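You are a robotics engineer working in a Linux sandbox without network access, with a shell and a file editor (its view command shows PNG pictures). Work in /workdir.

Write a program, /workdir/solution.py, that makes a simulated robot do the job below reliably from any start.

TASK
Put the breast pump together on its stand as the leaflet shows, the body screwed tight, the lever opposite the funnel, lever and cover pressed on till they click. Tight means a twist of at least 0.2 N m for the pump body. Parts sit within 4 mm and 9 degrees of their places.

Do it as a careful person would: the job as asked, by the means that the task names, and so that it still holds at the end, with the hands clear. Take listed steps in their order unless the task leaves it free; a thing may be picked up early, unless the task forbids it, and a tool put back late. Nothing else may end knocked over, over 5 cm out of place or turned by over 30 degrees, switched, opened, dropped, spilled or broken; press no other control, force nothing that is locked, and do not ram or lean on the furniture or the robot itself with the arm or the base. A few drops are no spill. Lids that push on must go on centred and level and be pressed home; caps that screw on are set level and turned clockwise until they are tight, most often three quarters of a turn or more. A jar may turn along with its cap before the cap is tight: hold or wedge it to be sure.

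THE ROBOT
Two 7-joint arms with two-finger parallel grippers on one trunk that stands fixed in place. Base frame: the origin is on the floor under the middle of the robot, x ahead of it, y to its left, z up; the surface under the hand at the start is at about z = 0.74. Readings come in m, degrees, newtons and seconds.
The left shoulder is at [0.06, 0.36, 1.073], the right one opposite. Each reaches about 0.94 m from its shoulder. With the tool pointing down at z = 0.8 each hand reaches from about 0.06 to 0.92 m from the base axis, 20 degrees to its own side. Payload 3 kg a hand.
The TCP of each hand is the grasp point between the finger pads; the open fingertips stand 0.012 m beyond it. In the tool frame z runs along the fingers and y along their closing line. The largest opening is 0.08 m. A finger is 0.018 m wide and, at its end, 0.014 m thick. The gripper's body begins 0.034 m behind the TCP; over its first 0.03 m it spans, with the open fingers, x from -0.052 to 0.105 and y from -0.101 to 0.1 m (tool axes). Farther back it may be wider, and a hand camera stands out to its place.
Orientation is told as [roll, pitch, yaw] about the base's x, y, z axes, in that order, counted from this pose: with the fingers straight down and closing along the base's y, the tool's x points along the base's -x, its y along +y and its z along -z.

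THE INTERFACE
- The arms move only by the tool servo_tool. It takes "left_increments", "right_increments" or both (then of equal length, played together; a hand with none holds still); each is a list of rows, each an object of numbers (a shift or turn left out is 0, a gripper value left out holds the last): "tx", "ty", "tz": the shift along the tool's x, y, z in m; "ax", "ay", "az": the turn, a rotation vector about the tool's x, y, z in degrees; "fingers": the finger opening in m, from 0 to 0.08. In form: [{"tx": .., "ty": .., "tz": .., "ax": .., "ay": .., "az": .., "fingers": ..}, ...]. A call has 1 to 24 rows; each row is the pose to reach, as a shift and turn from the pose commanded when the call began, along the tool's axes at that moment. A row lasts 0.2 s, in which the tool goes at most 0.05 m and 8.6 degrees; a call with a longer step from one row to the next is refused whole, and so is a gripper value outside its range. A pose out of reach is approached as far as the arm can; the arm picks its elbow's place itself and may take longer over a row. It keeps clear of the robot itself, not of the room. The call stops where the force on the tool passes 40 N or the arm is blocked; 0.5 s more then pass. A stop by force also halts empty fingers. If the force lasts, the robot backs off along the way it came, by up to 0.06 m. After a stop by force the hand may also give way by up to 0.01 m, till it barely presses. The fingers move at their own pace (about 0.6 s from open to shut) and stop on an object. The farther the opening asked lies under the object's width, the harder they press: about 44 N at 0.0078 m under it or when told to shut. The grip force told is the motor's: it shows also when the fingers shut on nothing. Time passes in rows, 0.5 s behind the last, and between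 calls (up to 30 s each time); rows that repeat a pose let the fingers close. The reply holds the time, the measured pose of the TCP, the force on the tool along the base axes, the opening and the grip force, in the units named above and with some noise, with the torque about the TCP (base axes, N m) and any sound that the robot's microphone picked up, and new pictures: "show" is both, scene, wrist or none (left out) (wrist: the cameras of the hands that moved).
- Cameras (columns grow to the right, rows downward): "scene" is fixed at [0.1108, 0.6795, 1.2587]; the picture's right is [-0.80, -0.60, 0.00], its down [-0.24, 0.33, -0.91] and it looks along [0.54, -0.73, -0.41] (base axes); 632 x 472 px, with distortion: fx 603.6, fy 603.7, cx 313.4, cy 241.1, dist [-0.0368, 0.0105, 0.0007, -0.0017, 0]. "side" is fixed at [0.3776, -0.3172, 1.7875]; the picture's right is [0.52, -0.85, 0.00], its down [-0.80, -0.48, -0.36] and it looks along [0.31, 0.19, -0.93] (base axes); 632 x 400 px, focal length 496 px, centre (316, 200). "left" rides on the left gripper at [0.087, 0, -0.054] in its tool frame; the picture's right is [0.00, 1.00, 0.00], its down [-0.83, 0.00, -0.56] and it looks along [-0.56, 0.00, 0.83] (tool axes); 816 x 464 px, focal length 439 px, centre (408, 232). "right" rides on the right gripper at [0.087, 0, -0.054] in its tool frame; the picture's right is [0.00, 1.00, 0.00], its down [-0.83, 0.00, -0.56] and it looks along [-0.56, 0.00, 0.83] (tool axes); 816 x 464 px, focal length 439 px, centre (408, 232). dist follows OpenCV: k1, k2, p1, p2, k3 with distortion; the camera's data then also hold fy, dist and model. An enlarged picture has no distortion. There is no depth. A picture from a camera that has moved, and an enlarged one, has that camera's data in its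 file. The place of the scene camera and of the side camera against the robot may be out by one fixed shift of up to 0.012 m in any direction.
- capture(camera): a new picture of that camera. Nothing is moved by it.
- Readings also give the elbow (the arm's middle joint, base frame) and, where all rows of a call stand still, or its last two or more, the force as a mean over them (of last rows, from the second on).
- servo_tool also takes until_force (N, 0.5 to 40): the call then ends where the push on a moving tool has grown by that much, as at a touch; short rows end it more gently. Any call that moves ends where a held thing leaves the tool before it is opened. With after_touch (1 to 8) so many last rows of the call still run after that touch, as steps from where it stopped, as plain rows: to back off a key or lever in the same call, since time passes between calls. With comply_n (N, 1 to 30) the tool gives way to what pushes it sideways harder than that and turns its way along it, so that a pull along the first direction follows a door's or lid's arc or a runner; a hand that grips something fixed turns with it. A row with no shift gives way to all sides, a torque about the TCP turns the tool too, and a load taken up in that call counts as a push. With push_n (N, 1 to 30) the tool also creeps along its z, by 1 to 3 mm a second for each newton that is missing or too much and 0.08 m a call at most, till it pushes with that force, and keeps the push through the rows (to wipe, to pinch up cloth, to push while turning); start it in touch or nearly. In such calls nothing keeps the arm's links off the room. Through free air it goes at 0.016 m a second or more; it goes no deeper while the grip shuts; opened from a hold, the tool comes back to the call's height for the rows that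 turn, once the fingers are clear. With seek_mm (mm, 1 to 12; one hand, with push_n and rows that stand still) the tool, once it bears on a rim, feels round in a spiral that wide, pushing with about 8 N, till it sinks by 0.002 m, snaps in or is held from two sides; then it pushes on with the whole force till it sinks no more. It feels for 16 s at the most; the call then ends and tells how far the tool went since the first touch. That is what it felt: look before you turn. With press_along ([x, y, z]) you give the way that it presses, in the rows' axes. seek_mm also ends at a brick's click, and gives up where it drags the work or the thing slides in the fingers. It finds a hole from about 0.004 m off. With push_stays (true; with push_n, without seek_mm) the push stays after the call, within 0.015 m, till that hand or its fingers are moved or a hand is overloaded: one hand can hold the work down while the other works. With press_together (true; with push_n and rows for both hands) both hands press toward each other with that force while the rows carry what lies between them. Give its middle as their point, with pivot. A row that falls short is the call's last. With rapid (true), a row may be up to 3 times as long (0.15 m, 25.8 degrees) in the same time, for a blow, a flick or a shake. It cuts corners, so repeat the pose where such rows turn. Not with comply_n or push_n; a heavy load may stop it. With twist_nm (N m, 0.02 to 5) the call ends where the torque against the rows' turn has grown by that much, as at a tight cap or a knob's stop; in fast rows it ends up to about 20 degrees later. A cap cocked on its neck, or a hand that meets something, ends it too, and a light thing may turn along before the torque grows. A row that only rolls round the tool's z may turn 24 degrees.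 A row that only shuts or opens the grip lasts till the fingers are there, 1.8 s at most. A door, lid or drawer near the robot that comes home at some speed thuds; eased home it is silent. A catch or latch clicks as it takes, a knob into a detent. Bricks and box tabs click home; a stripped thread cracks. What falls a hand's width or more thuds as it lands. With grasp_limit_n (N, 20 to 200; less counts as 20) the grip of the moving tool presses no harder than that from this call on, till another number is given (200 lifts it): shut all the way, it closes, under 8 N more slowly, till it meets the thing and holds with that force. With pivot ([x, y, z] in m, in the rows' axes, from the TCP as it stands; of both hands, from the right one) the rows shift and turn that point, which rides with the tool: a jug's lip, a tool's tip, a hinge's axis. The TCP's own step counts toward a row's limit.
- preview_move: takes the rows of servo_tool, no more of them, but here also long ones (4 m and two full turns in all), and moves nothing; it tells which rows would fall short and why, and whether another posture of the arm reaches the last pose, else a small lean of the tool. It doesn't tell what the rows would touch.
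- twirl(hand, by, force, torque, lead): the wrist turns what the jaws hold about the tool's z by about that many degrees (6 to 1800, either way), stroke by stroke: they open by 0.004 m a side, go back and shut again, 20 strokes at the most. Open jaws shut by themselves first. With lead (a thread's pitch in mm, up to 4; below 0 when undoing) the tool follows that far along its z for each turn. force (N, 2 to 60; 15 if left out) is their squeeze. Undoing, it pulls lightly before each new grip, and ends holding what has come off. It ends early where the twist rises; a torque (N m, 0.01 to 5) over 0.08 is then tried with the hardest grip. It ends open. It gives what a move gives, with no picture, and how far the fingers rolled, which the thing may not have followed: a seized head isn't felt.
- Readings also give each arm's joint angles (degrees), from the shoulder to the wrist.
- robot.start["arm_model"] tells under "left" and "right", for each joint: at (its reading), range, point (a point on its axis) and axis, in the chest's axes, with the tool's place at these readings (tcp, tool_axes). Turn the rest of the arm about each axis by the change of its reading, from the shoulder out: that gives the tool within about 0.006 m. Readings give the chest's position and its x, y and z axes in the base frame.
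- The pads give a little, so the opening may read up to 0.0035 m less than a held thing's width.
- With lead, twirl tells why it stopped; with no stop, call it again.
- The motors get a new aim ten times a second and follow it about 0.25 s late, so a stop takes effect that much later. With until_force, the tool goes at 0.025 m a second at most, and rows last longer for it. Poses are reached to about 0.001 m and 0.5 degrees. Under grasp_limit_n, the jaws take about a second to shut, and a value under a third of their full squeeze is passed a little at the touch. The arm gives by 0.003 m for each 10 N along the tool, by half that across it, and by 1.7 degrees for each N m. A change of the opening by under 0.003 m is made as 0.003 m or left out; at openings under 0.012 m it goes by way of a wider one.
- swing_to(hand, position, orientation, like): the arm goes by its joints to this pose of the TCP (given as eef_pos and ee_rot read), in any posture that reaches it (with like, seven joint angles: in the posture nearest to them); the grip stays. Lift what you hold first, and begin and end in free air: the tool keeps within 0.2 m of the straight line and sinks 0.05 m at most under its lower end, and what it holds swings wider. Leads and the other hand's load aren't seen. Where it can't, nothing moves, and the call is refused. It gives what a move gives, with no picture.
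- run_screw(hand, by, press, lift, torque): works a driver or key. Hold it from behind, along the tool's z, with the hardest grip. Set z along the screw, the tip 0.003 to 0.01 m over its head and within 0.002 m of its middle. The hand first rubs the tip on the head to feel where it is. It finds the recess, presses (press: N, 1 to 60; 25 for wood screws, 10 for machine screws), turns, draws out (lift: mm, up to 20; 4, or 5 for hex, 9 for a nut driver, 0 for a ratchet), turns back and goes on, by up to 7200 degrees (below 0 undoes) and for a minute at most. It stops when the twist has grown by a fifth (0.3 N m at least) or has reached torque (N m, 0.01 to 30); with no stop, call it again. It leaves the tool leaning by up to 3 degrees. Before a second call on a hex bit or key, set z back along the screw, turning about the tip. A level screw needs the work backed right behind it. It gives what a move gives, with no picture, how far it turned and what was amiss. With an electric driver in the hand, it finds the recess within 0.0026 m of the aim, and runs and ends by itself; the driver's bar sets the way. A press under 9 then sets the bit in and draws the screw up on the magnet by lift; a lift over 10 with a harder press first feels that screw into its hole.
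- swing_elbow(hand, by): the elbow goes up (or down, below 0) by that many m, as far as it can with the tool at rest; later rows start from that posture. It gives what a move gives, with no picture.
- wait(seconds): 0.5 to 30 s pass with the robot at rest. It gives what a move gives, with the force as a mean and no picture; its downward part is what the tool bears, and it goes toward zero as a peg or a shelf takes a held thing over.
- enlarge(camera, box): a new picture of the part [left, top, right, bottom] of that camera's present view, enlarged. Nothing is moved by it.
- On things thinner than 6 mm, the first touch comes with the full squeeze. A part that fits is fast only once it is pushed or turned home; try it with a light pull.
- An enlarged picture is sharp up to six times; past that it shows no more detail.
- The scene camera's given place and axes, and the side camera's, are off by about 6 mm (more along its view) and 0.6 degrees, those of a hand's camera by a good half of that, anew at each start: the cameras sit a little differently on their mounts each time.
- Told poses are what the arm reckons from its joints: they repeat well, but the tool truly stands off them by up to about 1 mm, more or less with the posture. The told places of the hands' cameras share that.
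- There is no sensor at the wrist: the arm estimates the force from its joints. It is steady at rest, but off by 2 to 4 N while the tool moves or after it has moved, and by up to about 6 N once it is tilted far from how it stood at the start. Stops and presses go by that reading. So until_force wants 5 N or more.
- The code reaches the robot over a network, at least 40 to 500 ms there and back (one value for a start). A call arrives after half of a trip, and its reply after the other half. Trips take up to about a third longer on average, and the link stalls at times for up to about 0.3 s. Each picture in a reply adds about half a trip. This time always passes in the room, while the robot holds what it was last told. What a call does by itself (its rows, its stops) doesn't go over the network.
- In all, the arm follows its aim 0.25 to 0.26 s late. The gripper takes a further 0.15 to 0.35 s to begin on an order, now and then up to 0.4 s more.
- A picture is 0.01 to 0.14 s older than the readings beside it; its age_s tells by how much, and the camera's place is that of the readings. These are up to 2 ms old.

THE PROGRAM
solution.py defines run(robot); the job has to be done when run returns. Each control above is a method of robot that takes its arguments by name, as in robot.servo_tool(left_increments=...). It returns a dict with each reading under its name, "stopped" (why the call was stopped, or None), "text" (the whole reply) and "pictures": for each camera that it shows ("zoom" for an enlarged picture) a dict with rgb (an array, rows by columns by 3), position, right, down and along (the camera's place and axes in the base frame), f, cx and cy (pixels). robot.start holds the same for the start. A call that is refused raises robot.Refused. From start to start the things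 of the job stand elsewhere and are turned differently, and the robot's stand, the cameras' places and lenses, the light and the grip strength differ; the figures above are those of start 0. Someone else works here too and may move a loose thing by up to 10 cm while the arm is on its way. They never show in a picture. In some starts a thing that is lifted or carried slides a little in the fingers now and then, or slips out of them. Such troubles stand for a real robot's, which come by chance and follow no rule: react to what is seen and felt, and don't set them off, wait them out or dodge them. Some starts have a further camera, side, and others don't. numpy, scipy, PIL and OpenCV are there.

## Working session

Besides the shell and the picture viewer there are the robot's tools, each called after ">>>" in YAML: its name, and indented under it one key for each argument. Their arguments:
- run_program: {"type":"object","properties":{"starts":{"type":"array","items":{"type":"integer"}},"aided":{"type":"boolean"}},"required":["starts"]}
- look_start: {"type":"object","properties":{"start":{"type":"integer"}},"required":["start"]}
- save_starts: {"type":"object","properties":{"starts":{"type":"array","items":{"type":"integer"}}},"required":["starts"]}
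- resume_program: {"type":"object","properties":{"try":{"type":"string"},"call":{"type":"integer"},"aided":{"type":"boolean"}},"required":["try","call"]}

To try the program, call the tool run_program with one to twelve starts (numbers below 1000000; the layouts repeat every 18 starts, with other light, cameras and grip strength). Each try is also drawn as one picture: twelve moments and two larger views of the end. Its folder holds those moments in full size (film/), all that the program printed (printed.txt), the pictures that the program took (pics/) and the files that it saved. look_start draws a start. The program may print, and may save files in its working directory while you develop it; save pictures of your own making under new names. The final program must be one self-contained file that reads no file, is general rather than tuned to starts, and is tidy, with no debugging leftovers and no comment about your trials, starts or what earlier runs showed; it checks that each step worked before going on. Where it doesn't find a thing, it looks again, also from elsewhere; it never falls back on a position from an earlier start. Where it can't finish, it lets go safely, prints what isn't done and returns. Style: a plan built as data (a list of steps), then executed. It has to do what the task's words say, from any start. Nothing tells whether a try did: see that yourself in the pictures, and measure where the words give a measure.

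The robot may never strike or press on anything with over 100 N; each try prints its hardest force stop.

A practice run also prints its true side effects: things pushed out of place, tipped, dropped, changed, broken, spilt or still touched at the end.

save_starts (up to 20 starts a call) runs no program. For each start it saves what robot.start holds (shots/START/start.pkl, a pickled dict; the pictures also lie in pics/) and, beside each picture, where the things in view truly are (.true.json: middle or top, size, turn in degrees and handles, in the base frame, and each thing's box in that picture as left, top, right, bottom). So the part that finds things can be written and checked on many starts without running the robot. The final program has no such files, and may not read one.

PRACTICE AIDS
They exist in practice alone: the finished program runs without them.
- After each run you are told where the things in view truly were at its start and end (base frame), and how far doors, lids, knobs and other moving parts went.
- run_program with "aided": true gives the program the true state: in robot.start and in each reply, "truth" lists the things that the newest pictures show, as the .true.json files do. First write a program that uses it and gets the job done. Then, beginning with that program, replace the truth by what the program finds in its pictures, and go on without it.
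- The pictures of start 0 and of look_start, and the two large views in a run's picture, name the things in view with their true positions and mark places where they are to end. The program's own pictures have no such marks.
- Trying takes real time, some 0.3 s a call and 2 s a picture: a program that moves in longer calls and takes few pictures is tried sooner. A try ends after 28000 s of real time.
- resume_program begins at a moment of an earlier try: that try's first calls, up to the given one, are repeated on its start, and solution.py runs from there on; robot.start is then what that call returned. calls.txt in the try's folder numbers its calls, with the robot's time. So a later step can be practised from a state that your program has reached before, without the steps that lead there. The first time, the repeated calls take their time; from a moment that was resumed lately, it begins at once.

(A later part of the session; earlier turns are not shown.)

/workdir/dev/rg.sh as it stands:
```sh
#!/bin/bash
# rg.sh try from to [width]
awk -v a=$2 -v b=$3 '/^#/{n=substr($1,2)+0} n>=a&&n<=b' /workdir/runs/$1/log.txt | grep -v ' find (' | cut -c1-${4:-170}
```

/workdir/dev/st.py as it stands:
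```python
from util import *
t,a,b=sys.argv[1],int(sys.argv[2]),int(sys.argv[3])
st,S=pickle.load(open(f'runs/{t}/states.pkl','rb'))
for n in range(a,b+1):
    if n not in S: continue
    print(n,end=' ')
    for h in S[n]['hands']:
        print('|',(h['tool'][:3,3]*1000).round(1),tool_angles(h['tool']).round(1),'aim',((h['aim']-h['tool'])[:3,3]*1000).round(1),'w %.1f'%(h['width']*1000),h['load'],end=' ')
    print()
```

```bash
cd /workdir && cat src/b_shapes.py src/c_fit.py
```

```text
# ------------------------------------------------------------------ the parts

PORT = frame(np.array([52, 0, 69.2]) * MM) @ turn(Y, 45)
HANDLE = [(-23.2, 15.9), (-37, 15.1), (-48.8, 7), (-57, -9.6), (-61, -33.6), (-60.5, -55), (-63.7, -72)]

SHAPES = {
    "leaflet": Shape([Hull(box((-96, -92), (-210, 210), (3,)) + box((64, 68), (-210, 210), (265,))),
                      Hull(box((-94, 96), (-210, 210), (0, 2)))], "white", round=False, step=6 * MM),
    "block": Shape([Hull(box((-28, 28), (-90, 90), (0, 22)))], "wood", round=False, step=3 * MM),
    "post": Shape([Hull(box((-34, 34), (-38, 38), (0, 8))), Lathe([(0, 8), (21, 8), (21, 92), (19.5, 94), (0, 94)])],
                  "wood", round=False, step=2.5 * MM),
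    "stand": Shape([Lathe([(0, 0), (57.8, 0), (57.9, 6.5), (32, 10), (32, 44.6), (30.8, 46), (29.5, 46), (27.1, 42.5),
                           (27.1, 12), (0, 12)])], "purple", step=3 * MM),
    "bottle": Shape([Lathe([(0, 0), (23.5, 0), (26.5, 3.3), (26.5, 68.5), (25.2, 71.5), (18.5, 80), (18.5, 94), (16, 94),
                            (16, 80), (0, 80)])], "white", soft=True),
    "valve": Shape([Lathe([(0, 0), (13.7, 0), (15.2, 2), (15.2, 12), (18, 12), (18, 14), (8, 14), (8, 23.5), (5.9, 24),
                           (5.9, 3), (0, 3)])], "yellow", step=1.5 * MM),
    "body": Shape([Lathe([(20, 0), (23.4, 0), (23.4, 16.7), (22, 18), (13, 18), (13, 58), (25, 58), (25, 70), (22, 70),
                          (22, 80), (18.9, 80), (18.9, 62), (9, 62), (9, 16), (20, 16)]),
                   Lathe([(0, -56.5), (12.5, -56.5), (12.5, -20), (13.4, -20), (13.4, 0), (11.7, 0), (10.1, -2.5),
                          (10.1, -20), (0, -20)], PORT)], "white", round=False),
    "diaphragm": Shape([Lathe([(0, 0), (16.3, 0), (18.2, 2.5), (18.2, 16), (21.5, 16), (21.5, 23), (20.5, 24),
                               (16.4, 24), (14, 19.7), (14, 4.3), (0, 4.3)])], "green", soft=True),
    "stem": Shape([Lathe([(0, 0), (13.3, 0), (13.3, 3), (6, 3), (6, 41.2), (3.7, 45.7), (0, 45.7)])],
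                  "yellow", step=1.5 * MM),
    "lever": Shape([Lathe([(23.4, 0), (25.5, 0), (25.5, 21.3), (24, 22.8), (6.8, 22.8), (6.8, 19), (22.3, 19), (22.3, 2)])]
                   + band(HANDLE, 8.2, 16), "purple", round=False),
    "funnel": Shape([Lathe([(7.4, 0), (8.5, 0), (9.8, 2), (9.8, 18), (12.5, 18), (12.5, 30.5), (27.9, 51), (29.9, 51),
                            (29.9, 53), (27.9, 53), (27.9, 59), (26, 59), (26, 53), (7.4, 29)])], "white"),
    "cushion": Shape([Lathe([(4.5, 0), (5.9, 0), (6.8, 1.6), (6.8, 14), (24.4, 37.4), (24.4, 44), (22, 44), (22, 40),
                             (4.5, 17)])], "pink", soft=True),
    "cover": Shape([Lathe([(28.5, 0), (31, 0), (31, 9), (30, 10), (9, 10), (9, 22), (7.5, 24), (0, 24), (0, 7),
                           (28.5, 7)])], "white"),
}
FIXTURES = ("leaflet", "block", "post")
PERCHES = {"lever": [frame((21 * MM, 0, 75 * MM))]}

# The gripper in the tool's axes. A finger is drawn with its pad at y = 0.
PAD = Shape([Hull(box((-8.4, 8.4), (0, 9.5), (-5.2, 9.7)) + box((-6.1, 6.1), (0, 9.5), (12,)))], step=0.7 * MM)
FINGER = Shape([Hull(box((-9, 9), (0, 14.5), (-5.5, 10)) + box((-7, 7), (0, 14.5), (12,))),
                Hull(box((-9, 9), (8.5, 16), (-5.5,)) + box((-10.5, 10.5), (12, 26), (-21, -36)))])
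PALM = Shape([Hull(box((-18, 18), (-101, 101), (-34,)) + box((-27, 27), (-104, 104), (-80, -102))),
              Hull(box((-53, -27), (-22, 22), (-84, -44))),
              Hull(box((72,), (-14, 14), (-62,)) + box((94,), (-14, 14), (-46,)) + box((108,), (-14, 14), (-67,))
                   + box((87,), (-14, 14), (-83,))),
              Hull(box((82,), (-7, 7), (-76, -64)) + box((25,), (-7, 7), (-102, -90))),
              Lathe([(0, -150), (46, -150), (46, -100), (33, -92), (0, -92)]),
              Hull(box((-25, 25), (-90, 90), (-135, -102)))], step=4 * MM)


def fingers(tool, width, shape=FINGER):
    return [Thing(shape, tool @ turn(Z, side) @ frame(Y * width / 2)) for side in (0, 180)]


def gripper(tool, width):
    return fingers(tool, width) + [Thing(PALM, tool)]


# ------------------------------------------------------------------ fitting outlines to pictures

def slack(shift, rise, lean, spin):
    """How far a pose is expected to be off: sideways and upward in mm, leaning and spinning in degrees."""
    return np.array([shift * MM, shift * MM, rise * MM, lean * DEG, lean * DEG, spin * DEG])


FIXED = slack(1e-3, 1e-3, 1e-3, 1e-3)
STANDING = slack(8, 0.4, 0.2, 15)
LYING = slack(8, 1.5, 4, 15)
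LOOSE = slack(5, 5, 8, 8)
IN_STAND = slack(3, 0.7, 1, 8)
ON_SEAT = slack(2, 3, 3, 8)
POSTURE = slack(0.5, 0.5, 0.06, 0.06)
MOUNT = slack(4, 4, 0.5, 0.5)


@dataclass(eq=False)
class Camera:
    """Holds the correction from a camera's told pose to its true one."""
    mount: np.ndarray = field(default_factory=lambda: np.eye(4))


class View:
    def __init__(self, picture, camera, blockers=(), play=POSTURE):
        self.picture, self.camera, self.blockers, self.play = picture, camera, list(blockers), play
        self.f, self.middle = picture["f"], np.array([picture["cx"], picture["cy"]]) - 0.5
        axes = Rotation.from_matrix(np.c_[picture["right"], picture["down"], picture["along"]]).as_matrix()
        self.told = frame(picture["position"], axes)
        self.size = np.array(picture["rgb"].shape[1::-1])
        self.nudge = np.eye(4)

    @property
    def pose(self):
        return self.told @ self.camera.mount @ self.nudge

    @cached_property
    def tones(self):
        return np.log(cv2.GaussianBlur(np.asarray(self.picture["rgb"], np.float32), (0, 0), 0.7) + 120)

    @cached_property
    def grain(self):
        return np.median(norm(self.tones[2::4, ::4] - self.tones[:-2:4, ::4]))

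    def project(self, points):
        local = carry(inv(self.pose), np.atleast_2d(points))
        depth = np.maximum(local[:, 2], 1e-3)
        return self.middle + self.f * local[:, :2] / depth[:, None], depth

    def covers(self, pixels, border=3):
        return ((pixels > border) & (pixels < self.size - 1 - border)).all(-1)


class Trace:
    """A thing's outline in one view, and the picture's edges found across it."""

    def __init__(self, thing, view, others, reach, spacing=1):
        self.thing, self.view = thing, view
        eye, form = view.pose[:3, 3], thing.pose @ thing.squash
        local, tangents = thing.shape.outline(spot(inv(form), eye), spacing)
        points = carry(form, local)
        pixels, depth = view.project(points)
        along = view.project(carry(form, local + tangents * 0.1 * MM))[0] - pixels
        seen = np.flatnonzero(view.covers(pixels) & (norm(along) * depth > 0.02 * MM * view.f))
        for other in view.blockers + [t for t in others if t is not thing]:
            if len(seen):
                seen = seen[~other.hides(points[seen] + unit(eye - points[seen]) * MM, eye)]
        self.local, self.pixels = carry(thing.squash, local[seen]), pixels[seen]
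        self.across = unit(along[seen])[:, ::-1] * [1, -1]
        self.scale = depth[seen] / view.f
        if len(seen):
            self.offsets, self.strength = self.edges(int(np.clip(reach / np.median(self.scale), 5, 70)))

    def edges(self, span, keep=6):
        steps = np.arange(-span - 2, span + 3)
        line = self.pixels[:, None] + steps[:, None] * self.across[:, None]
        sideways = (self.across[:, ::-1] * [1, -1] * np.clip(0.35 * MM / self.scale, 0.5, 2)[:, None])[:, None]
        tones = np.mean([cv2.remap(self.view.tones, (line + k * sideways).astype(np.float32), None, cv2.INTER_CUBIC,
                                   borderMode=cv2.BORDER_REPLICATE) for k in range(-2, 3)], axis=0)
        slope = norm(tones[:, 2:] - tones[:, :-2])
        low, mid, high = slope[:, :-2], slope[:, 1:-1], slope[:, 2:]
        floor = 3 * self.view.grain + 0.012 + 0.35 * ndimage.maximum_filter1d(mid, 9, axis=1)
        strength = np.where((mid > low) & (mid >= high), mid ** 3 / (mid ** 3 + floor ** 3), 0)
        offsets = steps[2:-2] + np.clip(0.5 * (high - low) / np.maximum(2 * mid - low - high, 1e-9), -0.5, 0.5)
        best = np.argsort(-strength, axis=1)[:, :keep]
        return np.take_along_axis(offsets, best, 1), np.take_along_axis(strength, best, 1)

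    def misses(self, blur):
        """The outline's points now, how far the edges lie from them, and how well each edge matches."""
        points = carry(self.thing.pose, self.local)
        pixels = self.view.project(points)[0]
        moved = ((pixels - self.pixels) * self.across).sum(1)
        miss = (self.offsets - moved[:, None]) * self.scale[:, None]
        blur = np.hypot(blur, 0.5 * self.scale)
        return points, pixels, miss, self.strength * np.exp(-0.5 * (miss / blur[:, None]) ** 2), blur

    def pull(self, blur):
        points, pixels, miss, match, blur = self.misses(blur)
        total = match.sum(1)
        slant = ((pixels - self.view.middle) * self.across).sum(1) / self.view.f
        direction = np.c_[self.across, -slant] @ self.view.pose[:3, :3].T
        return points, direction, (match * miss).sum(1) / (total + 1e-9), 0.15 * total / (total + 0.15) / blur ** 2

    def support(self):
        return self.misses(0.4 * MM)[3].max(1)


def fit(groups, views, others=(), reach=6 * MM, spacing=1, cameras=(), anchors=(), rounds=3):
    """Moves groups of things, given as (things, slack), till their outlines lie on the views' edges.

    Listed cameras have their mounts corrected too; anchors are (thing, view) pairs known to be in place.
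    Returns the traces of the things.
    """
    owner = {thing: k for k, (things, _) in enumerate(groups) for thing in things}
    blocks = list(range(len(groups))) + list(views) + list(cameras)
    columns = {block: np.arange(6 * k, 6 * k + 6) for k, block in enumerate(blocks)}
    prior = np.concatenate([s for _, s in groups] + [v.play for v in views] + [MOUNT] * len(cameras)) ** -2.0
    gone = np.zeros(len(prior))
    scene = list(owner) + [thing for thing in others if thing not in owner]
    for view in views:
        view.nudge = np.eye(4)
    for lap in range(rounds):
        span = max(reach / 2 ** lap, 1.5 * MM)
        traces = [Trace(thing, view, scene, span, spacing) for thing in owner for view in views
                  if view.covers(view.project(thing.shape.points[::40] @ thing.pose[:3, :3].T + thing.pose[:3, 3])[0]).any()]
        traces = [t for t in traces + [Trace(thing, view, (), span) for thing, view in anchors] if len(t.local) > 5]
        for blur in np.geomspace(span / 2.5, max(span / 10, 0.2 * MM), 7):
            pivots = [things[0].centre for things, _ in groups]
            matrix, vector = np.diag(prior), -prior * gone
            for k, (things, _) in enumerate(groups):
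                if all(thing.shape.round for thing in things):
                    spin = np.r_[0, 0, 0, things[0].pose[:3, 2]]
                    matrix[np.ix_(columns[k], columns[k])] += 1e7 * np.outer(spin, spin)
            for trace in traces:
                points, direction, miss, weight = trace.pull(blur)
                eye = trace.view.pose
                by_eye = -np.c_[direction @ eye[:3, :3], np.cross(points - eye[:3, 3], direction) @ eye[:3, :3]]
                terms = {trace.view.camera: by_eye, trace.view: by_eye}
                if trace.thing in owner:
                    terms[owner[trace.thing]] = np.c_[direction, np.cross(points - pivots[owner[trace.thing]], direction)]
                used = np.concatenate([columns[block] for block in terms if block in columns])
                slopes = np.hstack([term for block, term in terms.items() if block in columns])
                matrix[np.ix_(used, used)] += slopes.T @ (slopes * weight[:, None])
                vector[used] += slopes.T @ (weight * miss)
            step = 1.4 * np.linalg.solve(matrix, vector)
            gone += step
            for thing, k in owner.items():
                thing.pose = twist(step[columns[k]], pivots[k]) @ thing.pose
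            for view in views:
                view.nudge = view.nudge @ twist(step[columns[view]])
            for camera in cameras:
                camera.mount = camera.mount @ twist(step[columns[camera]])
    return traces


def support(traces, things):
    """The share of the things' visible outlines that lies on edges."""
    matches = np.concatenate([np.zeros(3)] + [trace.support() for trace in traces if trace.thing in things])
    return matches.mean()


def nudges(size):
    return [np.eye(4)] + [frame(sign * size * axis) for axis in (X, Y) for sign in (-1, 1)]


def refit(things, play, views, others, changes, enough=0.6):
    """Fits a group from several changes of its pose, till one is supported well enough; keeps the best."""
    starts, best = [thing.pose for thing in things], (-1, None)
    for change, reach in [(changes[0], 2.5 * MM)] + [(change, 6 * MM) for change in changes]:
        for thing, start in zip(things, starts):
            thing.pose = change @ start
        found = support(fit([(things, play)], views, others, reach), things)
        if found > best[0] + 0.025:
            best = found, [thing.pose for thing in things]
        if best[0] > enough:
            break
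    for thing, pose in zip(things, best[1]):
        thing.pose = pose
    return best[0]
```

```bash
cd /workdir && dev/rg.sh 048_start85 40 50 400; dev/rg.sh 048_start85 300 345 200 | grep -i "face\|STEP"; dev/rg.sh 048_start85 505 575 260; python3 dev/st.py 048_start85 520 527
```

```text
#40 46s survey leaflet(929 248 874 0) block(610 476 752 0) stand(674 64 764 0) post(690 -69 788 1) stem(525 82 763 0) lever(714 -171 759 91) cover(760 475 752 0) diaphragm(586 182 752 0) body(749 273 760 89) cushion(440 195 762 0) valve(637 249 752 0) bottle(545 -76 787 0) funnel(816 578 770 0) (([0 0 -0] [0.01 0.04 -0.13]) ([0 -0 0] [-0.66 -0.15 0.28]))
#40 46s STEP set_out stand 0
#40 46s spot [0.38 0 0.74] [0.67 0.06 0.76]
#40 46s fetch stand left 0.589 0.064 [-0 0 38.5] [0 -0 -1] (0.424 0.424)
#44 80s inspect 0.69 [673.3 63.2 764.8] v044.jpg
#47 86s grip 63.5 64 [-0.07 0.23 -0.08] 34.4
#50 89s in hand 0.734 [0.27 -0.41 0.59] [-0.58 -0.31 -0] v050.jpg
#322 510s STEP face body 0
#322 510s face 4.03 left 200 151
#336 540s STEP insert diaphragm 0
#507 801s in hand 0.582 [-1.2 -2.4 1.9] [-5 2.8 -0.1] v507.jpg
#511 809s brace right -249 6 2.41 [62.1]
#516 818s grip 52 53 [-0.04 0.15 0.15] 26.8
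#518 819s in hand 0.655 [0.8 -3.1 1.3] [-2.6 -1.1 -0] v518.jpg
#518 819s measure (0.638) pump [-0.59 -0 0.95] [-0 0.19 0.2] 0.503 hold [-2.6 -2.6 -1.3] v518.jpg
#518 819s line up [-0.7 4 -11] [2.8 1.6 -0]
#520 822s in hand 0.651 [-0.78 -1.32 1.31] [-1.6 -0.3 0] v520.jpg
#520 822s measure (0.661) pump [0.06 -0.25 0.82] [0.02 0.03 -0.01] 0.535 hold [0.3 -1.3 -1.7] v520.jpg
#520 822s line up [0.6 1.7 -2] [1.6 0.3 0]
#522 824s in hand 0.608 [-0.94 -0.92 0.61] [-0.41 0.11 0.01] v522.jpg
#522 824s measure (0.665) pump [-0.15 0.28 0.67] [-0.05 -0.01 0.01] 0.496 hold [0.61 -1.09 -0.84] v522.jpg
#522 824s line up [1.08 0.89 -1.1] [0.56 -0.18 -0]
#524 825s in hand 0.609 [-0.46 -0.36 -0.49] [-0.12 0.12 0.01] v524.jpg
#524 825s measure (0.674) pump [0.27 0.11 0.71] [-0.03 0.03 0.02] 0.5 hold [0.26 -0.59 0.42] v524.jpg
#524 825s line up [-0.32 0.36 0.43] [-0.06 -0.18 -0]
#526 830s TEXT servo_tool stopped in row 16 (left hand): the held thing left the tool; the commanded pose is now the measured one
#527 832s SETBACK the cushion has slipped out of the fingers
#531 838s TEXT servo_tool heard: thud, thud
#532 839s TEXT servo_tool heard: thud, thud
#571 892s survey leaflet(930 248 873 0) block(611 476 751 0) post(691 -69 787 0) stand(381 2 763 0) bottle(383 2 798 1) valve(382 2 845 1) body(365 -4 873 0) diaphragm(382 2 908 0) stem(382 2 924 0) lever(402 9 878 1) funnel(323 -19 909 51) cover(761 475 752 0
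520 | [260.3 -42.1 962.9] [  -3.1   51.9 -173.4] aim [ 0.2 -0.1  0.1] w 21.1 ['cushion'] | [383.2  -5.6 815.5] [  0.2 -63.  110.7] aim [ 0.2 -0.2  0.1] w 52.0 [] 
521 | [261.2 -42.2 961.3] [  -2.1   52.8 -173.6] aim [ 0.5 -0.  -0.3] w 21.1 ['cushion'] | [383.2  -5.6 815.5] [  0.2 -63.  110.7] aim [ 0.2 -0.2  0.1] w 52.0 [] 
522 | [261.2 -42.2 961.3] [  -2.1   52.8 -173.6] aim [ 0.5 -0.  -0.3] w 21.1 ['cushion'] | [383.2  -5.6 815.5] [  0.2 -63.  110.7] aim [ 0.2 -0.2  0.1] w 52.0 [] 
523 | [261.5 -42.9 959.3] [  -1.4   53.  -173.6] aim [0.8 0.2 0.4] w 21.1 ['cushion'] | [383.2  -5.6 815.5] [  0.2 -63.  110.7] aim [ 0.2 -0.2  0.1] w 52.0 [] 
524 | [261.5 -42.9 959.3] [  -1.4   53.  -173.6] aim [0.8 0.2 0.4] w 21.1 ['cushion'] | [383.2  -5.6 815.5] [  0.2 -63.  110.7] aim [ 0.2 -0.2  0.1] w 52.0 [] 
525 | [261.7 -42.7 960.4] [  -1.    52.6 -173.2] aim [ 0.7 -0.3  0. ] w 21.1 ['cushion'] | [383.2  -5.6 815.5] [  0.2 -63.  110.7] aim [ 0.2 -0.2  0.1] w 52.0 [] 
526 | [288.9 -33.  937.4] [  -1.6   52.5 -173.8] aim [0. 0. 0.] w 13.0 ['cushion'] | [383.1  -5.6 815.5] [  0.1 -63.  110.7] aim [0. 0. 0.] w 52.0 [] 
527 | [288.3 -33.6 938. ] [  -1.2   52.5 -173.6] aim [ 0.6  0.6 -0.6] w 5.1 [] | [383.4  -5.4 815.3] [  0.3 -62.9 110.5] aim [-0.3 -0.2  0.2] w 52.0 [] 
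```

```bash
cd /workdir && grep -v " find (" runs/048_start95/log.txt | awk '/^#/{n=substr($1,2)+0} n>=335' | cut -c1-230 | head -150
```

```text
#335 506s stroke -5.32 [0.7 1.1 -1.2] [-0.31 -0.05 0.12] [40.1 8.2 8.6 136.6 -1.9 35 -109.9]
#339 509s glance (0.726) [0.01 0.03 -0.76] [-0.05 0.07 -0.13] [0.33 0.45 0.78] v339.jpg
#339 509s STEP insert diaphragm 0
#339 509s fetch diaphragm left 1.13 0.043 [0 0 29] [-0 -0 -1] (0.254 0.312)
#342 514s changed v342.jpg
#342 514s SETBACK the cushion has been moved
#384 562s survey leaflet(940 108 873 0) block(610 325 751 0) post(690 -220 787 0) stand(392 -20 763 0) bottle(393 -19 798 1) valve(393 -20 845 1) body(375 -25 872 0) diaphragm(768 46 752 0) cushion(765 210 755 64) stem(515 -207 76
#384 562s STEP insert diaphragm 1
#384 562s fetch diaphragm left 0.938 0.043 [-0 0 29] [0 -0 -1] (0.255 0.31)
#388 588s inspect 0.8 [768.5 45.4 752.1] v388.jpg
#391 595s grip 27.2 43 [0.27 0.16 -0.73] 19.2
#394 597s in hand 0.683 [-0.21 0.26 1.15] [0.39 0.17 -0] v394.jpg
#396 601s watch right 0.414 [0.49 -0.19 1.11] [-0 -20.7 119.9]
#401 605s in hand 0.684 [0.43 0.1 -1.03] [-0.22 -0.34 -0.01] v401.jpg
#401 605s measure (0.645) pump [-0.03 0.19 -0.7] [-0.18 -0.06 0.13] 0.9 hold [-0.63 0.2 1.2] v401.jpg
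#401 605s line up [-0.3 0.4 -8.6] [0.34 0.43 -0]
#404 608s in hand 0.686 [-0.46 0.36 -0.27] [-0.08 -0.04 -0.01] v404.jpg
#404 608s measure (0.642) pump [0.19 -0.06 -1.07] [-0.03 0.01 -0] 0.926 hold [0.16 0.22 0.53] v404.jpg
#404 608s line up [-0.45 -0.22 0.04] [-0.06 0.54 0]
#406 613s push 1.7 0 give 0.0971 [-0.2 -1 1.7] 41.2
#407 615s push 2.93 0.2 give 1.32 [0 -1.6 2.9] 41.7
#408 616s push 6.16 0.2 give 2.33 [-0.7 -0.8 6.2] 41.7
#408 616s pushed 0 [-0.44 0.47 0.14]
#411 617s in hand 0.736 [0.56 -0.62 0.09] [-0.51 -0.25 -0] v411.jpg
#411 617s measure (0.664) pump [-0.2 -0.02 -0.59] [0.02 -0.06 0.07] 0.865 hold [-1.05 -0.46 0.13] v411.jpg
#411 617s seen [-0.48 0.76 0.6]
#414 621s watch right 0.301 [0.49 -0.19 1.1] [-0 -20.7 119.9]
#416 621s review diaphragm 0.774 (0.672) [0.08 0.85 0.35] 0.0317 v416.jpg
#417 621s TRUTH (bottle [392 -19 799] 158 0) (diaphragm [393 -20 909] -7 0) (body [375 -25 873] 20 0)
#417 621s STEP insert stem 0
#417 621s fetch stem left 0.514 0.012 [0 0 37.5] [-0 -0 -1] (0.215 0.264)
#423 633s inspect 0.818 [515.5 -207.3 763.2] v423.jpg
#426 638s grip 11.1 12 [-0.23 -0.06 0.02] 35
#429 641s in hand 0.773 [-0.48 -0.19 -0.06] [-0.72 0.28 0] v429.jpg
#431 644s watch right 0.746 [0.45 -0.22 1.12] [-0 -20.7 104.9]
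#436 649s in hand 0.709 [0.31 0.09 0.78] [0.9 -0.03 0] v436.jpg
#436 649s measure (0.606) pump [-0.02 -0.06 -0.59] [0.2 0.14 0.15] 1.12 hold [0.03 0.31 -0.69] v436.jpg
#436 649s line up [-0.4 -0.5 -11.9] [-0.46 -0.08 0]
#439 652s in hand 0.705 [0.33 0.49 0.01] [0.84 0.1 -0] v439.jpg
#439 652s measure (0.618) pump [0.33 0.19 -0.66] [-0.03 -0.08 -0.01] 1.05 hold [0.43 0.28 0.1] v439.jpg
#439 652s line up [0.18 -0.48 0.43] [-0.85 -0.12 0]
#441 658s push 6.3 0 give 1.32 [-0.5 0.9 6.3] 11.1
#441 658s pushed 0 [0.68 0.69 0.23]
#444 659s in hand 0.629 [-0.3 -0.52 -0.3] [-1.42 -0.15 0] v444.jpg
#444 659s measure (0.633) pump [-0.11 -0.14 -0.78] [-0.02 -0.07 0.08] 0.989 hold [-0.74 -0.17 0.47] v444.jpg
#444 659s seen [0.21 1.24 1.13]
#447 664s watch right 0.343 [0.45 -0.22 1.11] [-0 -20.7 104.9]
#449 664s review stem 0.754 (0.69) [0.64 0.79 0.67] 0.000121 v449.jpg
#450 664s TRUTH (bottle [392 -19 799] 158 0) (diaphragm [393 -20 909] -7 0) (stem [393 -20 924] 121 0) (body [375 -25 873] 20 0)
#450 664s STEP insert lever 0
#450 664s fetch lever right 10.1 0.0228 [6 -22.2 11.4] [-0.26 0.97 -0] (1.11 1.19)
#454 674s inspect 0.826 [808.9 -235.1 761.9] v454.jpg
#457 679s grip 22.6 22.8 [0.33 -0.05 0.07] 35.2
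#460 681s in hand 0.718 [0.4 0.28 0.01] [0.1 0.1 1.8] v460.jpg
#460 681s hand over 5.32 [0.79 -0.61 -0]
#460 681s meeting 8.55 [0.55 -0.17 0.93] [-5.1 27.3 6.3 111.7 53.3 90.7 -54] [42.8 28.4 4.5 105.1 4.8 27.2 -158.5]
#467 695s in hand 0.71 [-0.44 0.83 0.07] [0.18 -0.15 -0.17] v467.jpg
#470 700s grip 49.7 51 [0.16 0.19 0.31] 35
#475 703s in hand 0.721 [0.34 -0.65 -0.89] [0.26 0.24 -0.03] v475.jpg
#477 710s watch right 0.549 [0.51 -0.19 1.12] [-0 -20.7 119.9]
#482 715s in hand 0.627 [-0.01 0.52 0.11] [0.41 -0.49 0.92] v482.jpg
#482 715s measure (0.656) pump [0.27 0.14 0.07] [-0.72 0.36 -0.27] 0.886 hold [-0.28 -0.39 -0.16] v482.jpg
#482 715s line up [-1 -1.2 -11.3] [0.18 0.08 -1.05]
#485 718s in hand 0.619 [0.18 -0.04 -0.11] [-0.09 0.4 -0.21] v485.jpg
#485 718s measure (0.663) pump [0.15 -0.02 0.12] [-0.05 0.03 -0.02] 0.833 hold [0.26 -0.11 0.03] v485.jpg
#485 718s line up [0.48 -0.1 -0.38] [0.35 -0.69 0.01]
#487 725s push 1.7 0 give 1.51 [-1.1 -0.4 1.7] 49.7
#488 726s push 6.64 1.2 give 3.31 [-1.7 0.1 6.6] 49.7
#489 728s push 12.9 1.2 give 6.31 [-1.6 0.4 12.9] 49.7
#490 730s push 18.7 1.5 give 9.01 [-1.6 1.2 18.7] 49.7
#491 731s TEXT servo_tool heard: snap
#491 731s push 23.5 1.6 give 11.9 [-3 3.2 23.5] 49.7
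#491 731s pushed 1 [-0.51 1.44 0.8]
#495 736s watch right 0.299 [0.51 -0.19 1.1] [-0 -20.7 119.9]
#497 736s review lever 0.681 (0.694) [0.23 0.17 0.76] 0.00573 v497.jpg
#498 736s TRUTH (bottle [393 -20 799] 158 0) (body [375 -26 873] 20 0) (lever [412 -13 878] 19 0)
#498 736s STEP insert funnel 0
#498 736s fetch funnel left 1.34 0.0558 [-0 0 65] [0 -0 -1] (0.754 inf)
#503 743s inspect 0.791 [488.3 334.1 769.9] v503.jpg
#506 748s TEXT servo_tool stopped in row 1 (left hand): the force on the tool passed its limit at 40 N (the readings are from after the stop); the commanded pose is now the measured one
#506 748s grip 57.8 55.8 [-0.26 -0.34 0.09] 0.2
#509 750s in hand 0.194 [26.2 -32.2 25.1] [-35.3 -29.9 1] v509.jpg
#509 750s SETBACK the part in the hand can't be made out
#515 757s STEP insert funnel 1
#518 763s brace right -249 6 2.59 [36.7]
#523 771s grip 51 53 [0.48 -0.19 -0.22] 27.6
#525 772s in hand 0.189 [-12.2 14.1 5.6] [8.9 9.3 0.1] v525.jpg
#525 772s SETBACK the part in the hand can't be made out
#532 780s aside 0.252 [0.61 0 0.74]
#537 789s push 0.07 0 give 0.392 [0.89 -0.34 0.07] 57.8
#538 790s push -0.11 1.5 give 0.519 [0.6 0.21 -0.11] 57.8
#539 792s push 0.37 3.5 give 0.205 [1.13 0.71 0.37] 57.8
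#578 842s survey leaflet(940 108 873 0) block(610 325 751 0) post(690 -220 787 0) stand(392 -19 763 0) bottle(393 -19 799 1) valve(393 -20 846 1) body(376 -25 873 0) diaphragm(393 -20 908 0) stem(393 -21 924 1) lever(413 -13 878 1
#578 842s STEP insert funnel 2
#578 842s fetch funnel left 1.37 0.0558 [-0 0 65] [0 -0 -1] (0.775 inf)
#582 864s inspect 0.795 [488.2 333.8 769.9] v582.jpg
#585 869s grip 54.7 55.8 [-0.34 0.08 -0.28] 35.1
#588 872s in hand 0.737 [-0.19 -0.18 -0.3] [-0.24 0.27 -0] v588.jpg
#591 877s brace right -251 6 2.52 [44.5]
#596 886s grip 51 53 [0.13 -0.25 0.24] 27.6
#598 888s in hand 0.787 [-0.14 -0.06 -0.09] [-0.06 0.06 -0] v598.jpg
#598 888s measure (0.647) pump [1.8 1.4 -0.4] [-0.11 -0.77 -0.63] 0.413 hold [0.03 -0.15 0.08] v598.jpg
#598 888s line up [-2.2 1 -12.2] [-0.35 -0.96 0]
#600 890s in hand 0.76 [-0.01 -0.26 0.02] [0 0.08 -0] v600.jpg
#600 890s measure (0.653) pump [-0.23 0.02 -0.68] [0.08 -0.04 0.04] 0.321 hold [-0.2 -0.17 -0.02] v600.jpg
#600 890s line up [-0.46 0.21 0.55] [0.04 0.19 -0]
#602 896s push 1.73 0 give -0.268 [-0.3 -0.8 1.9] 54.7
#603 897s push 4.53 0.276 give 0.865 [-1.9 -1.4 4.2] 54.7
#603 897s pushed 0 [-0.76 0.3 0.19]
#605 898s in hand 0.777 [-0.39 0.21 0.08] [0.06 0.21 -0] v605.jpg
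#605 898s measure (0.65) pump [0.17 -0.05 -0.87] [-0.05 -0.06 -0.14] 0.338 hold [0.4 -0.19 -0.08] v605.jpg
#605 898s seen [-0.55 0.35 0.11]
#611 907s watch right 0.664 [0.49 -0.13 1.01] [0 -40.7 149.9]
#615 910s review funnel 0.663 (0.567) [-1.7 1.3 4.9] 1 v615.jpg
#616 910s TRUTH (bottle [393 -19 799] 156 0) (funnel [336 -37 909] 17 45) (body [376 -25 873] 18 0)
#616 910s STEP insert cushion 0
#616 910s fetch cushion left 21 0.0488 [-7.3 -1 45.2] [0.86 0.11 -0.5] (1.38 inf)
#621 926s inspect 0.747 [765 209.9 755] v621.jpg
#624 931s grip 47.8 48.8 [0.11 -0.07 0.12] 27.2
#627 933s in hand 0.693 [-1.04 -0.12 -0.25] [-0.1 -0.26 -0] v627.jpg
#627 933s hand over inf [0.87 0 -0.5]
#627 933s aside 3.23 [0.61 0 0.74]
#633 946s push 2.08 0 give 0.797 [-2 0.6 2.1] 47.8
#634 947s push 4.53 0 give 1.76 [-2.7 1.1 4.5] 47.8
#638 952s fetch cushion left 20.2 0.0488 [-7.1 -1.9 45.2] [0.84 0.22 -0.5] (1.38 inf)
#642 955s inspect 0.747 [612.3 -0 754.6] v642.jpg
#645 960s grip 46.5 48.8 [0.13 0.07 -0.1] 27.2
#648 963s in hand 0.691 [-1.31 0.09 -0.11] [0.26 -1.14 -0] v648.jpg
#648 963s hand over inf [0.87 0 -0.5]
#648 963s aside 3.21 [0.61 0 0.74]
#652 968s push 3.04 0 give 0.696 [-1 -2.8 3] 46.5
#655 971s fetch cushion left 20.2 0.0488 [-7.1 -1.9 45.2] [0.84 0.22 -0.5] (1.38 inf)
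#659 975s inspect 0.75 [612.1 0.9 755.1] v659.jpg
#662 980s grip 46.5 48.8 [0.57 0.22 0.04] 27.2
#665 982s in hand 0.694 [-0.41 -0.02 -0.21] [-0.1 -1.8 -0] v665.jpg
#665 982s hand over inf [0.87 0 -0.5]
#665 982s aside 3.21 [0.61 0 0.74]
#669 988s push 4.36 0 give 1.24 [-1.3 0.9 4.4] 46.5
#673 992s fetch cushion left 20.2 0.0488 [-6.8 -2.8 45.2] [0.8 0.33 -0.5] (1.38 inf)
#677 996s inspect 0.746 [610.2 0.9 754.7] v677.jpg
#680 1001s grip 46.5 48.8 [0.02 -0.55 -0.13] 27.2
#683 1003s in hand 0.707 [-0.08 -0.55 0.29] [-0.2 -1.8 -0] v683.jpg
#683 1003s hand over inf [0.87 0 -0.5]
#683 1003s aside 3.22 [0.61 0 0.74]
#687 1008s push 3.33 0 give 0.803 [-0.5 1.4 3.3] 46.5
#690 1012s fetch cushion left 20.2 0.0488 [-6.4 -3.7 45.2] [0.75 0.43 -0.5] (1.38 inf)
#694 1015s inspect 0.742 [607.7 0.3 754.5] v694.jpg
#697 1020s grip 46.7 48.8 [-0.1 -0.06 0.6] 27.3
#700 1022s in hand 0.674 [-0.94 -0.42 -0.75] [0.52 -1.33 -0] v700.jpg
#700 1022s hand over inf [0.87 0 -0.5]
```

```bash
cd /workdir && grep -v " find (" runs/048_start95/log.txt | awk '/^#/{n=substr($1,2)+0} n>=700' | grep -v "push\|in hand\|hand over inf\|inspect" | cut -c1-330 | head -120; grep -m1 survey runs/048_start95/log.txt | cut -c1-400; tail -30 runs/048_start95/printed.txt | cut -c1-300
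```

```text
#700 1022s aside 3.22 [0.61 0 0.74]
#708 1032s fetch cushion left 20.2 0.0488 [-5.8 -4.5 45.2] [0.69 0.53 -0.5] (1.38 inf)
#715 1041s grip 46.7 48.8 [0.26 -0.24 -0.07] 27.1
#718 1043s aside 3.21 [0.6 0 0.74]
#725 1052s fetch cushion left 20.3 0.0488 [-5.2 -5.2 45.2] [0.61 0.61 -0.5] (1.38 inf)
#732 1060s grip 47.6 48.8 [0.1 0.39 0.42] 27.1
#735 1063s aside 3.21 [0.6 0 0.74]
#743 1072s fetch cushion left 20.3 0.0488 [-4.5 -5.8 45.2] [0.53 0.69 -0.5] (1.38 inf)
#750 1081s grip 46.5 48.8 [0.21 0.2 -0.24] 27.1
#753 1083s aside 3.22 [0.61 0 0.74]
#760 1092s SETBACK no good hold on the cushion was found
#802 1140s survey leaflet(940 108 873 0) block(610 325 751 0) post(690 -220 787 0) stand(392 -20 763 0) bottle(393 -19 799 1) valve(393 -20 846 1) body(376 -25 873 0) diaphragm(393 -20 908 0) stem(393 -21 924 1) lever(413 -13 878 0) funnel(336 -37 909 46) cover(667 482 752 0) cushion(609 1 755 64) (([0 -0 -0] [-0.17 0.28 0.18]) 
#802 1140s STEP insert cushion 1
#802 1140s fetch cushion left 20.3 0.0488 [-7.4 0 45.2] [0.87 0 -0.5] (1.39 inf)
#809 1169s grip 46.5 48.8 [-0.05 -0.26 -0.33] 27
#812 1171s aside 3.22 [0.61 0 0.74]
#820 1180s fetch cushion left 20.3 0.0488 [-7.4 0 45.2] [0.87 0 -0.5] (1.39 inf)
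#827 1189s grip 46.5 48.8 [-0.31 -0.03 0.2] 27.3
#830 1192s aside 3.21 [0.61 0 0.74]
#837 1200s fetch cushion left 20.2 0.0488 [-7.4 0 45.2] [0.87 0 -0.5] (1.39 inf)
#844 1209s grip 46.5 48.8 [-0.39 -0.37 0.23] 27.7
#847 1211s aside 3.2 [0.61 0 0.74]
#854 1220s fetch cushion left 20.2 0.0488 [-7.4 0 45.2] [0.87 0 -0.5] (1.39 inf)
#861 1228s grip 46.5 48.8 [0.22 0.18 -0.05] 27.5
#864 1230s aside 3.21 [0.61 0 0.74]
#872 1240s fetch cushion left 20.2 0.0488 [-7.3 -1 45.2] [0.86 0.11 -0.5] (1.39 inf)
#879 1249s grip 46.5 48.8 [-0.44 0.44 -0.32] 27.5
#882 1251s aside 3.22 [0.61 0 0.74]
#890 1261s fetch cushion left 20.3 0.0488 [-7.1 -1.9 45.2] [0.84 0.22 -0.5] (1.39 inf)
#897 1270s grip 46.5 48.8 [-0.37 0.3 0.03] 26.7
#900 1272s aside 3.22 [0.61 0 0.74]
#908 1282s fetch cushion left 20.3 0.0488 [-6.8 -2.8 45.2] [0.8 0.33 -0.5] (1.39 inf)
#915 1291s grip 46.5 48.8 [-0.33 0.42 -0.5] 27.3
#918 1293s aside 3.23 [0.6 0 0.74]
#926 1303s fetch cushion left 20.3 0.0488 [-6.4 -3.7 45.2] [0.75 0.43 -0.5] (1.39 inf)
#933 1312s grip 46.7 48.8 [-0.75 0.1 0.07] 27.9
#936 1314s aside 3.22 [0.6 0 0.74]
#944 1324s SETBACK no good hold on the cushion was found
#986 1375s survey leaflet(940 108 873 0) block(610 325 751 0) post(690 -220 787 0) stand(392 -19 763 0) bottle(393 -19 799 1) valve(393 -20 846 1) body(376 -25 873 0) diaphragm(393 -20 908 0) stem(393 -20 924 1) lever(413 -13 878 0) funnel(336 -37 909 46) cover(667 482 752 0) cushion(602 2 754 65) (([0 -0 -0] [-0.17 0.28 0.18]) 
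#986 1375s STEP insert cushion 2
#986 1375s fetch cushion left 7.84 0.0488 [-2.1 -0.6 49.2] [0.25 0.07 -0.97] (1.39 inf)
#994 1408s grip 48 48.8 [-0.57 -0.12 -0.17] 27.1
#1000 1416s brace right -251 6 2.43 [53.1]
#1005 1425s grip 51 53 [-0.14 -0.07 0.55] 27.4
#1007 1426s measure (0.68) pump [1.43 1.2 0.32] [-0.06 -1.16 -0.23] 0.491 hold [-0.52 -0.04 0.17] v1007.jpg
#1007 1426s line up [-2.7 -3 -11.1] [0.66 -0.64 -0]
#1009 1428s measure (0.696) pump [0.04 0.1 0.35] [-0.01 0.1 0.02] 0.429 hold [0.23 0.06 -0.03] v1009.jpg
#1009 1428s line up [0.84 0.69 0.24] [0.31 -0.19 0]
#1013 1434s measure (0.66) pump [0.08 -0.09 -0.64] [0.06 0.07 0.35] 0.342 hold [0.22 -0.12 0.03] v1013.jpg
#1013 1434s seen [2.4 0.5 0.2]
#1019 1444s watch right 0.927 [0.49 -0.13 1.01] [0 -40.7 149.9]
#1023 1447s review cushion 0.683 (0.432 0.75 [-0.6 0.7 2.2]) [0.27 0.83 1.25] 0.247 v1023.jpg
#1024 1447s TRUTH (bottle [393 -19 799] 156 0) (funnel [334 -38 909] 15 52) (cushion [328 -39 912] 110 53) (body [376 -24 873] 17 0)
#1024 1447s STEP insert cover 0
#1024 1447s fetch cover left 1.08 0.018 [-0 0 22.5] [0 -0 -1] (0.89 inf)
#1033 1463s grip 16.8 18 [-0.11 -0.01 -0.24] 35.2
#1040 1475s brace right -251 6 2.41 [57.2]
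#1045 1484s grip 51 53 [0.05 0.08 0.17] 27
#1047 1484s measure (0.629) pump [0.97 0.33 0.15] [-0.35 -0.22 -0.51] 0.716 hold [0.02 -0.64 0.4] v1047.jpg
#1047 1484s line up [-0.8 1.1 -11] [0.36 -0.39 -0]
#1049 1488s measure (0.717) pump [-0.3 -0.26 0.16] [0.04 0.05 -0.05] 0.747 hold [-0.03 -0.02 -0.2] v1049.jpg
#1049 1488s line up [0.23 -0.99 -0.44] [0.12 0.18 -0]
#1055 1498s TEXT servo_tool heard: snap
#1062 1508s watch right 0.663 [0.47 -0.14 1.02] [0 -40.7 149.9]
#1066 1511s review cover 0.74 (0.588 0.54 [0 1.1 1.8]) [0.24 0.55 0.09] 1 v1066.jpg
#1067 1511s TRUTH (bottle [395 -19 799] 155 0) (funnel [335 -40 909] 19 52) (body [378 -25 873] 19 0) (cover [309 -49 931] -69 52)
#1067 1511s STEP straighten cover 0
#1071 1524s END real 1.92e+03 cpu 258
#40 41s survey leaflet(939 108 874 0) block(610 325 751 0) stand(650 118 764 0) post(690 -220 788 1) bottle(637 -85 787 0) cover(667 482 752 0) cushion(768 123 762 0) diaphragm(768 45 752 0) stem(515 -207 763 0) body(522 122 760 89) lever(809 -236 761 93) valve(547 -72 752 0) funnel(488 334 769 0) (([0 -0 -0] [-0.17 0.28 0.18]) ([0 0 0] [0.42 -0.18 0.09]))
Setback: the cushion has been moved
Setback: the part in the hand can't be made out
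Setback: the part in the hand can't be made out
Setback: no good hold on the cushion was found
Setback: no good hold on the cushion was found
The pump is put together.
```

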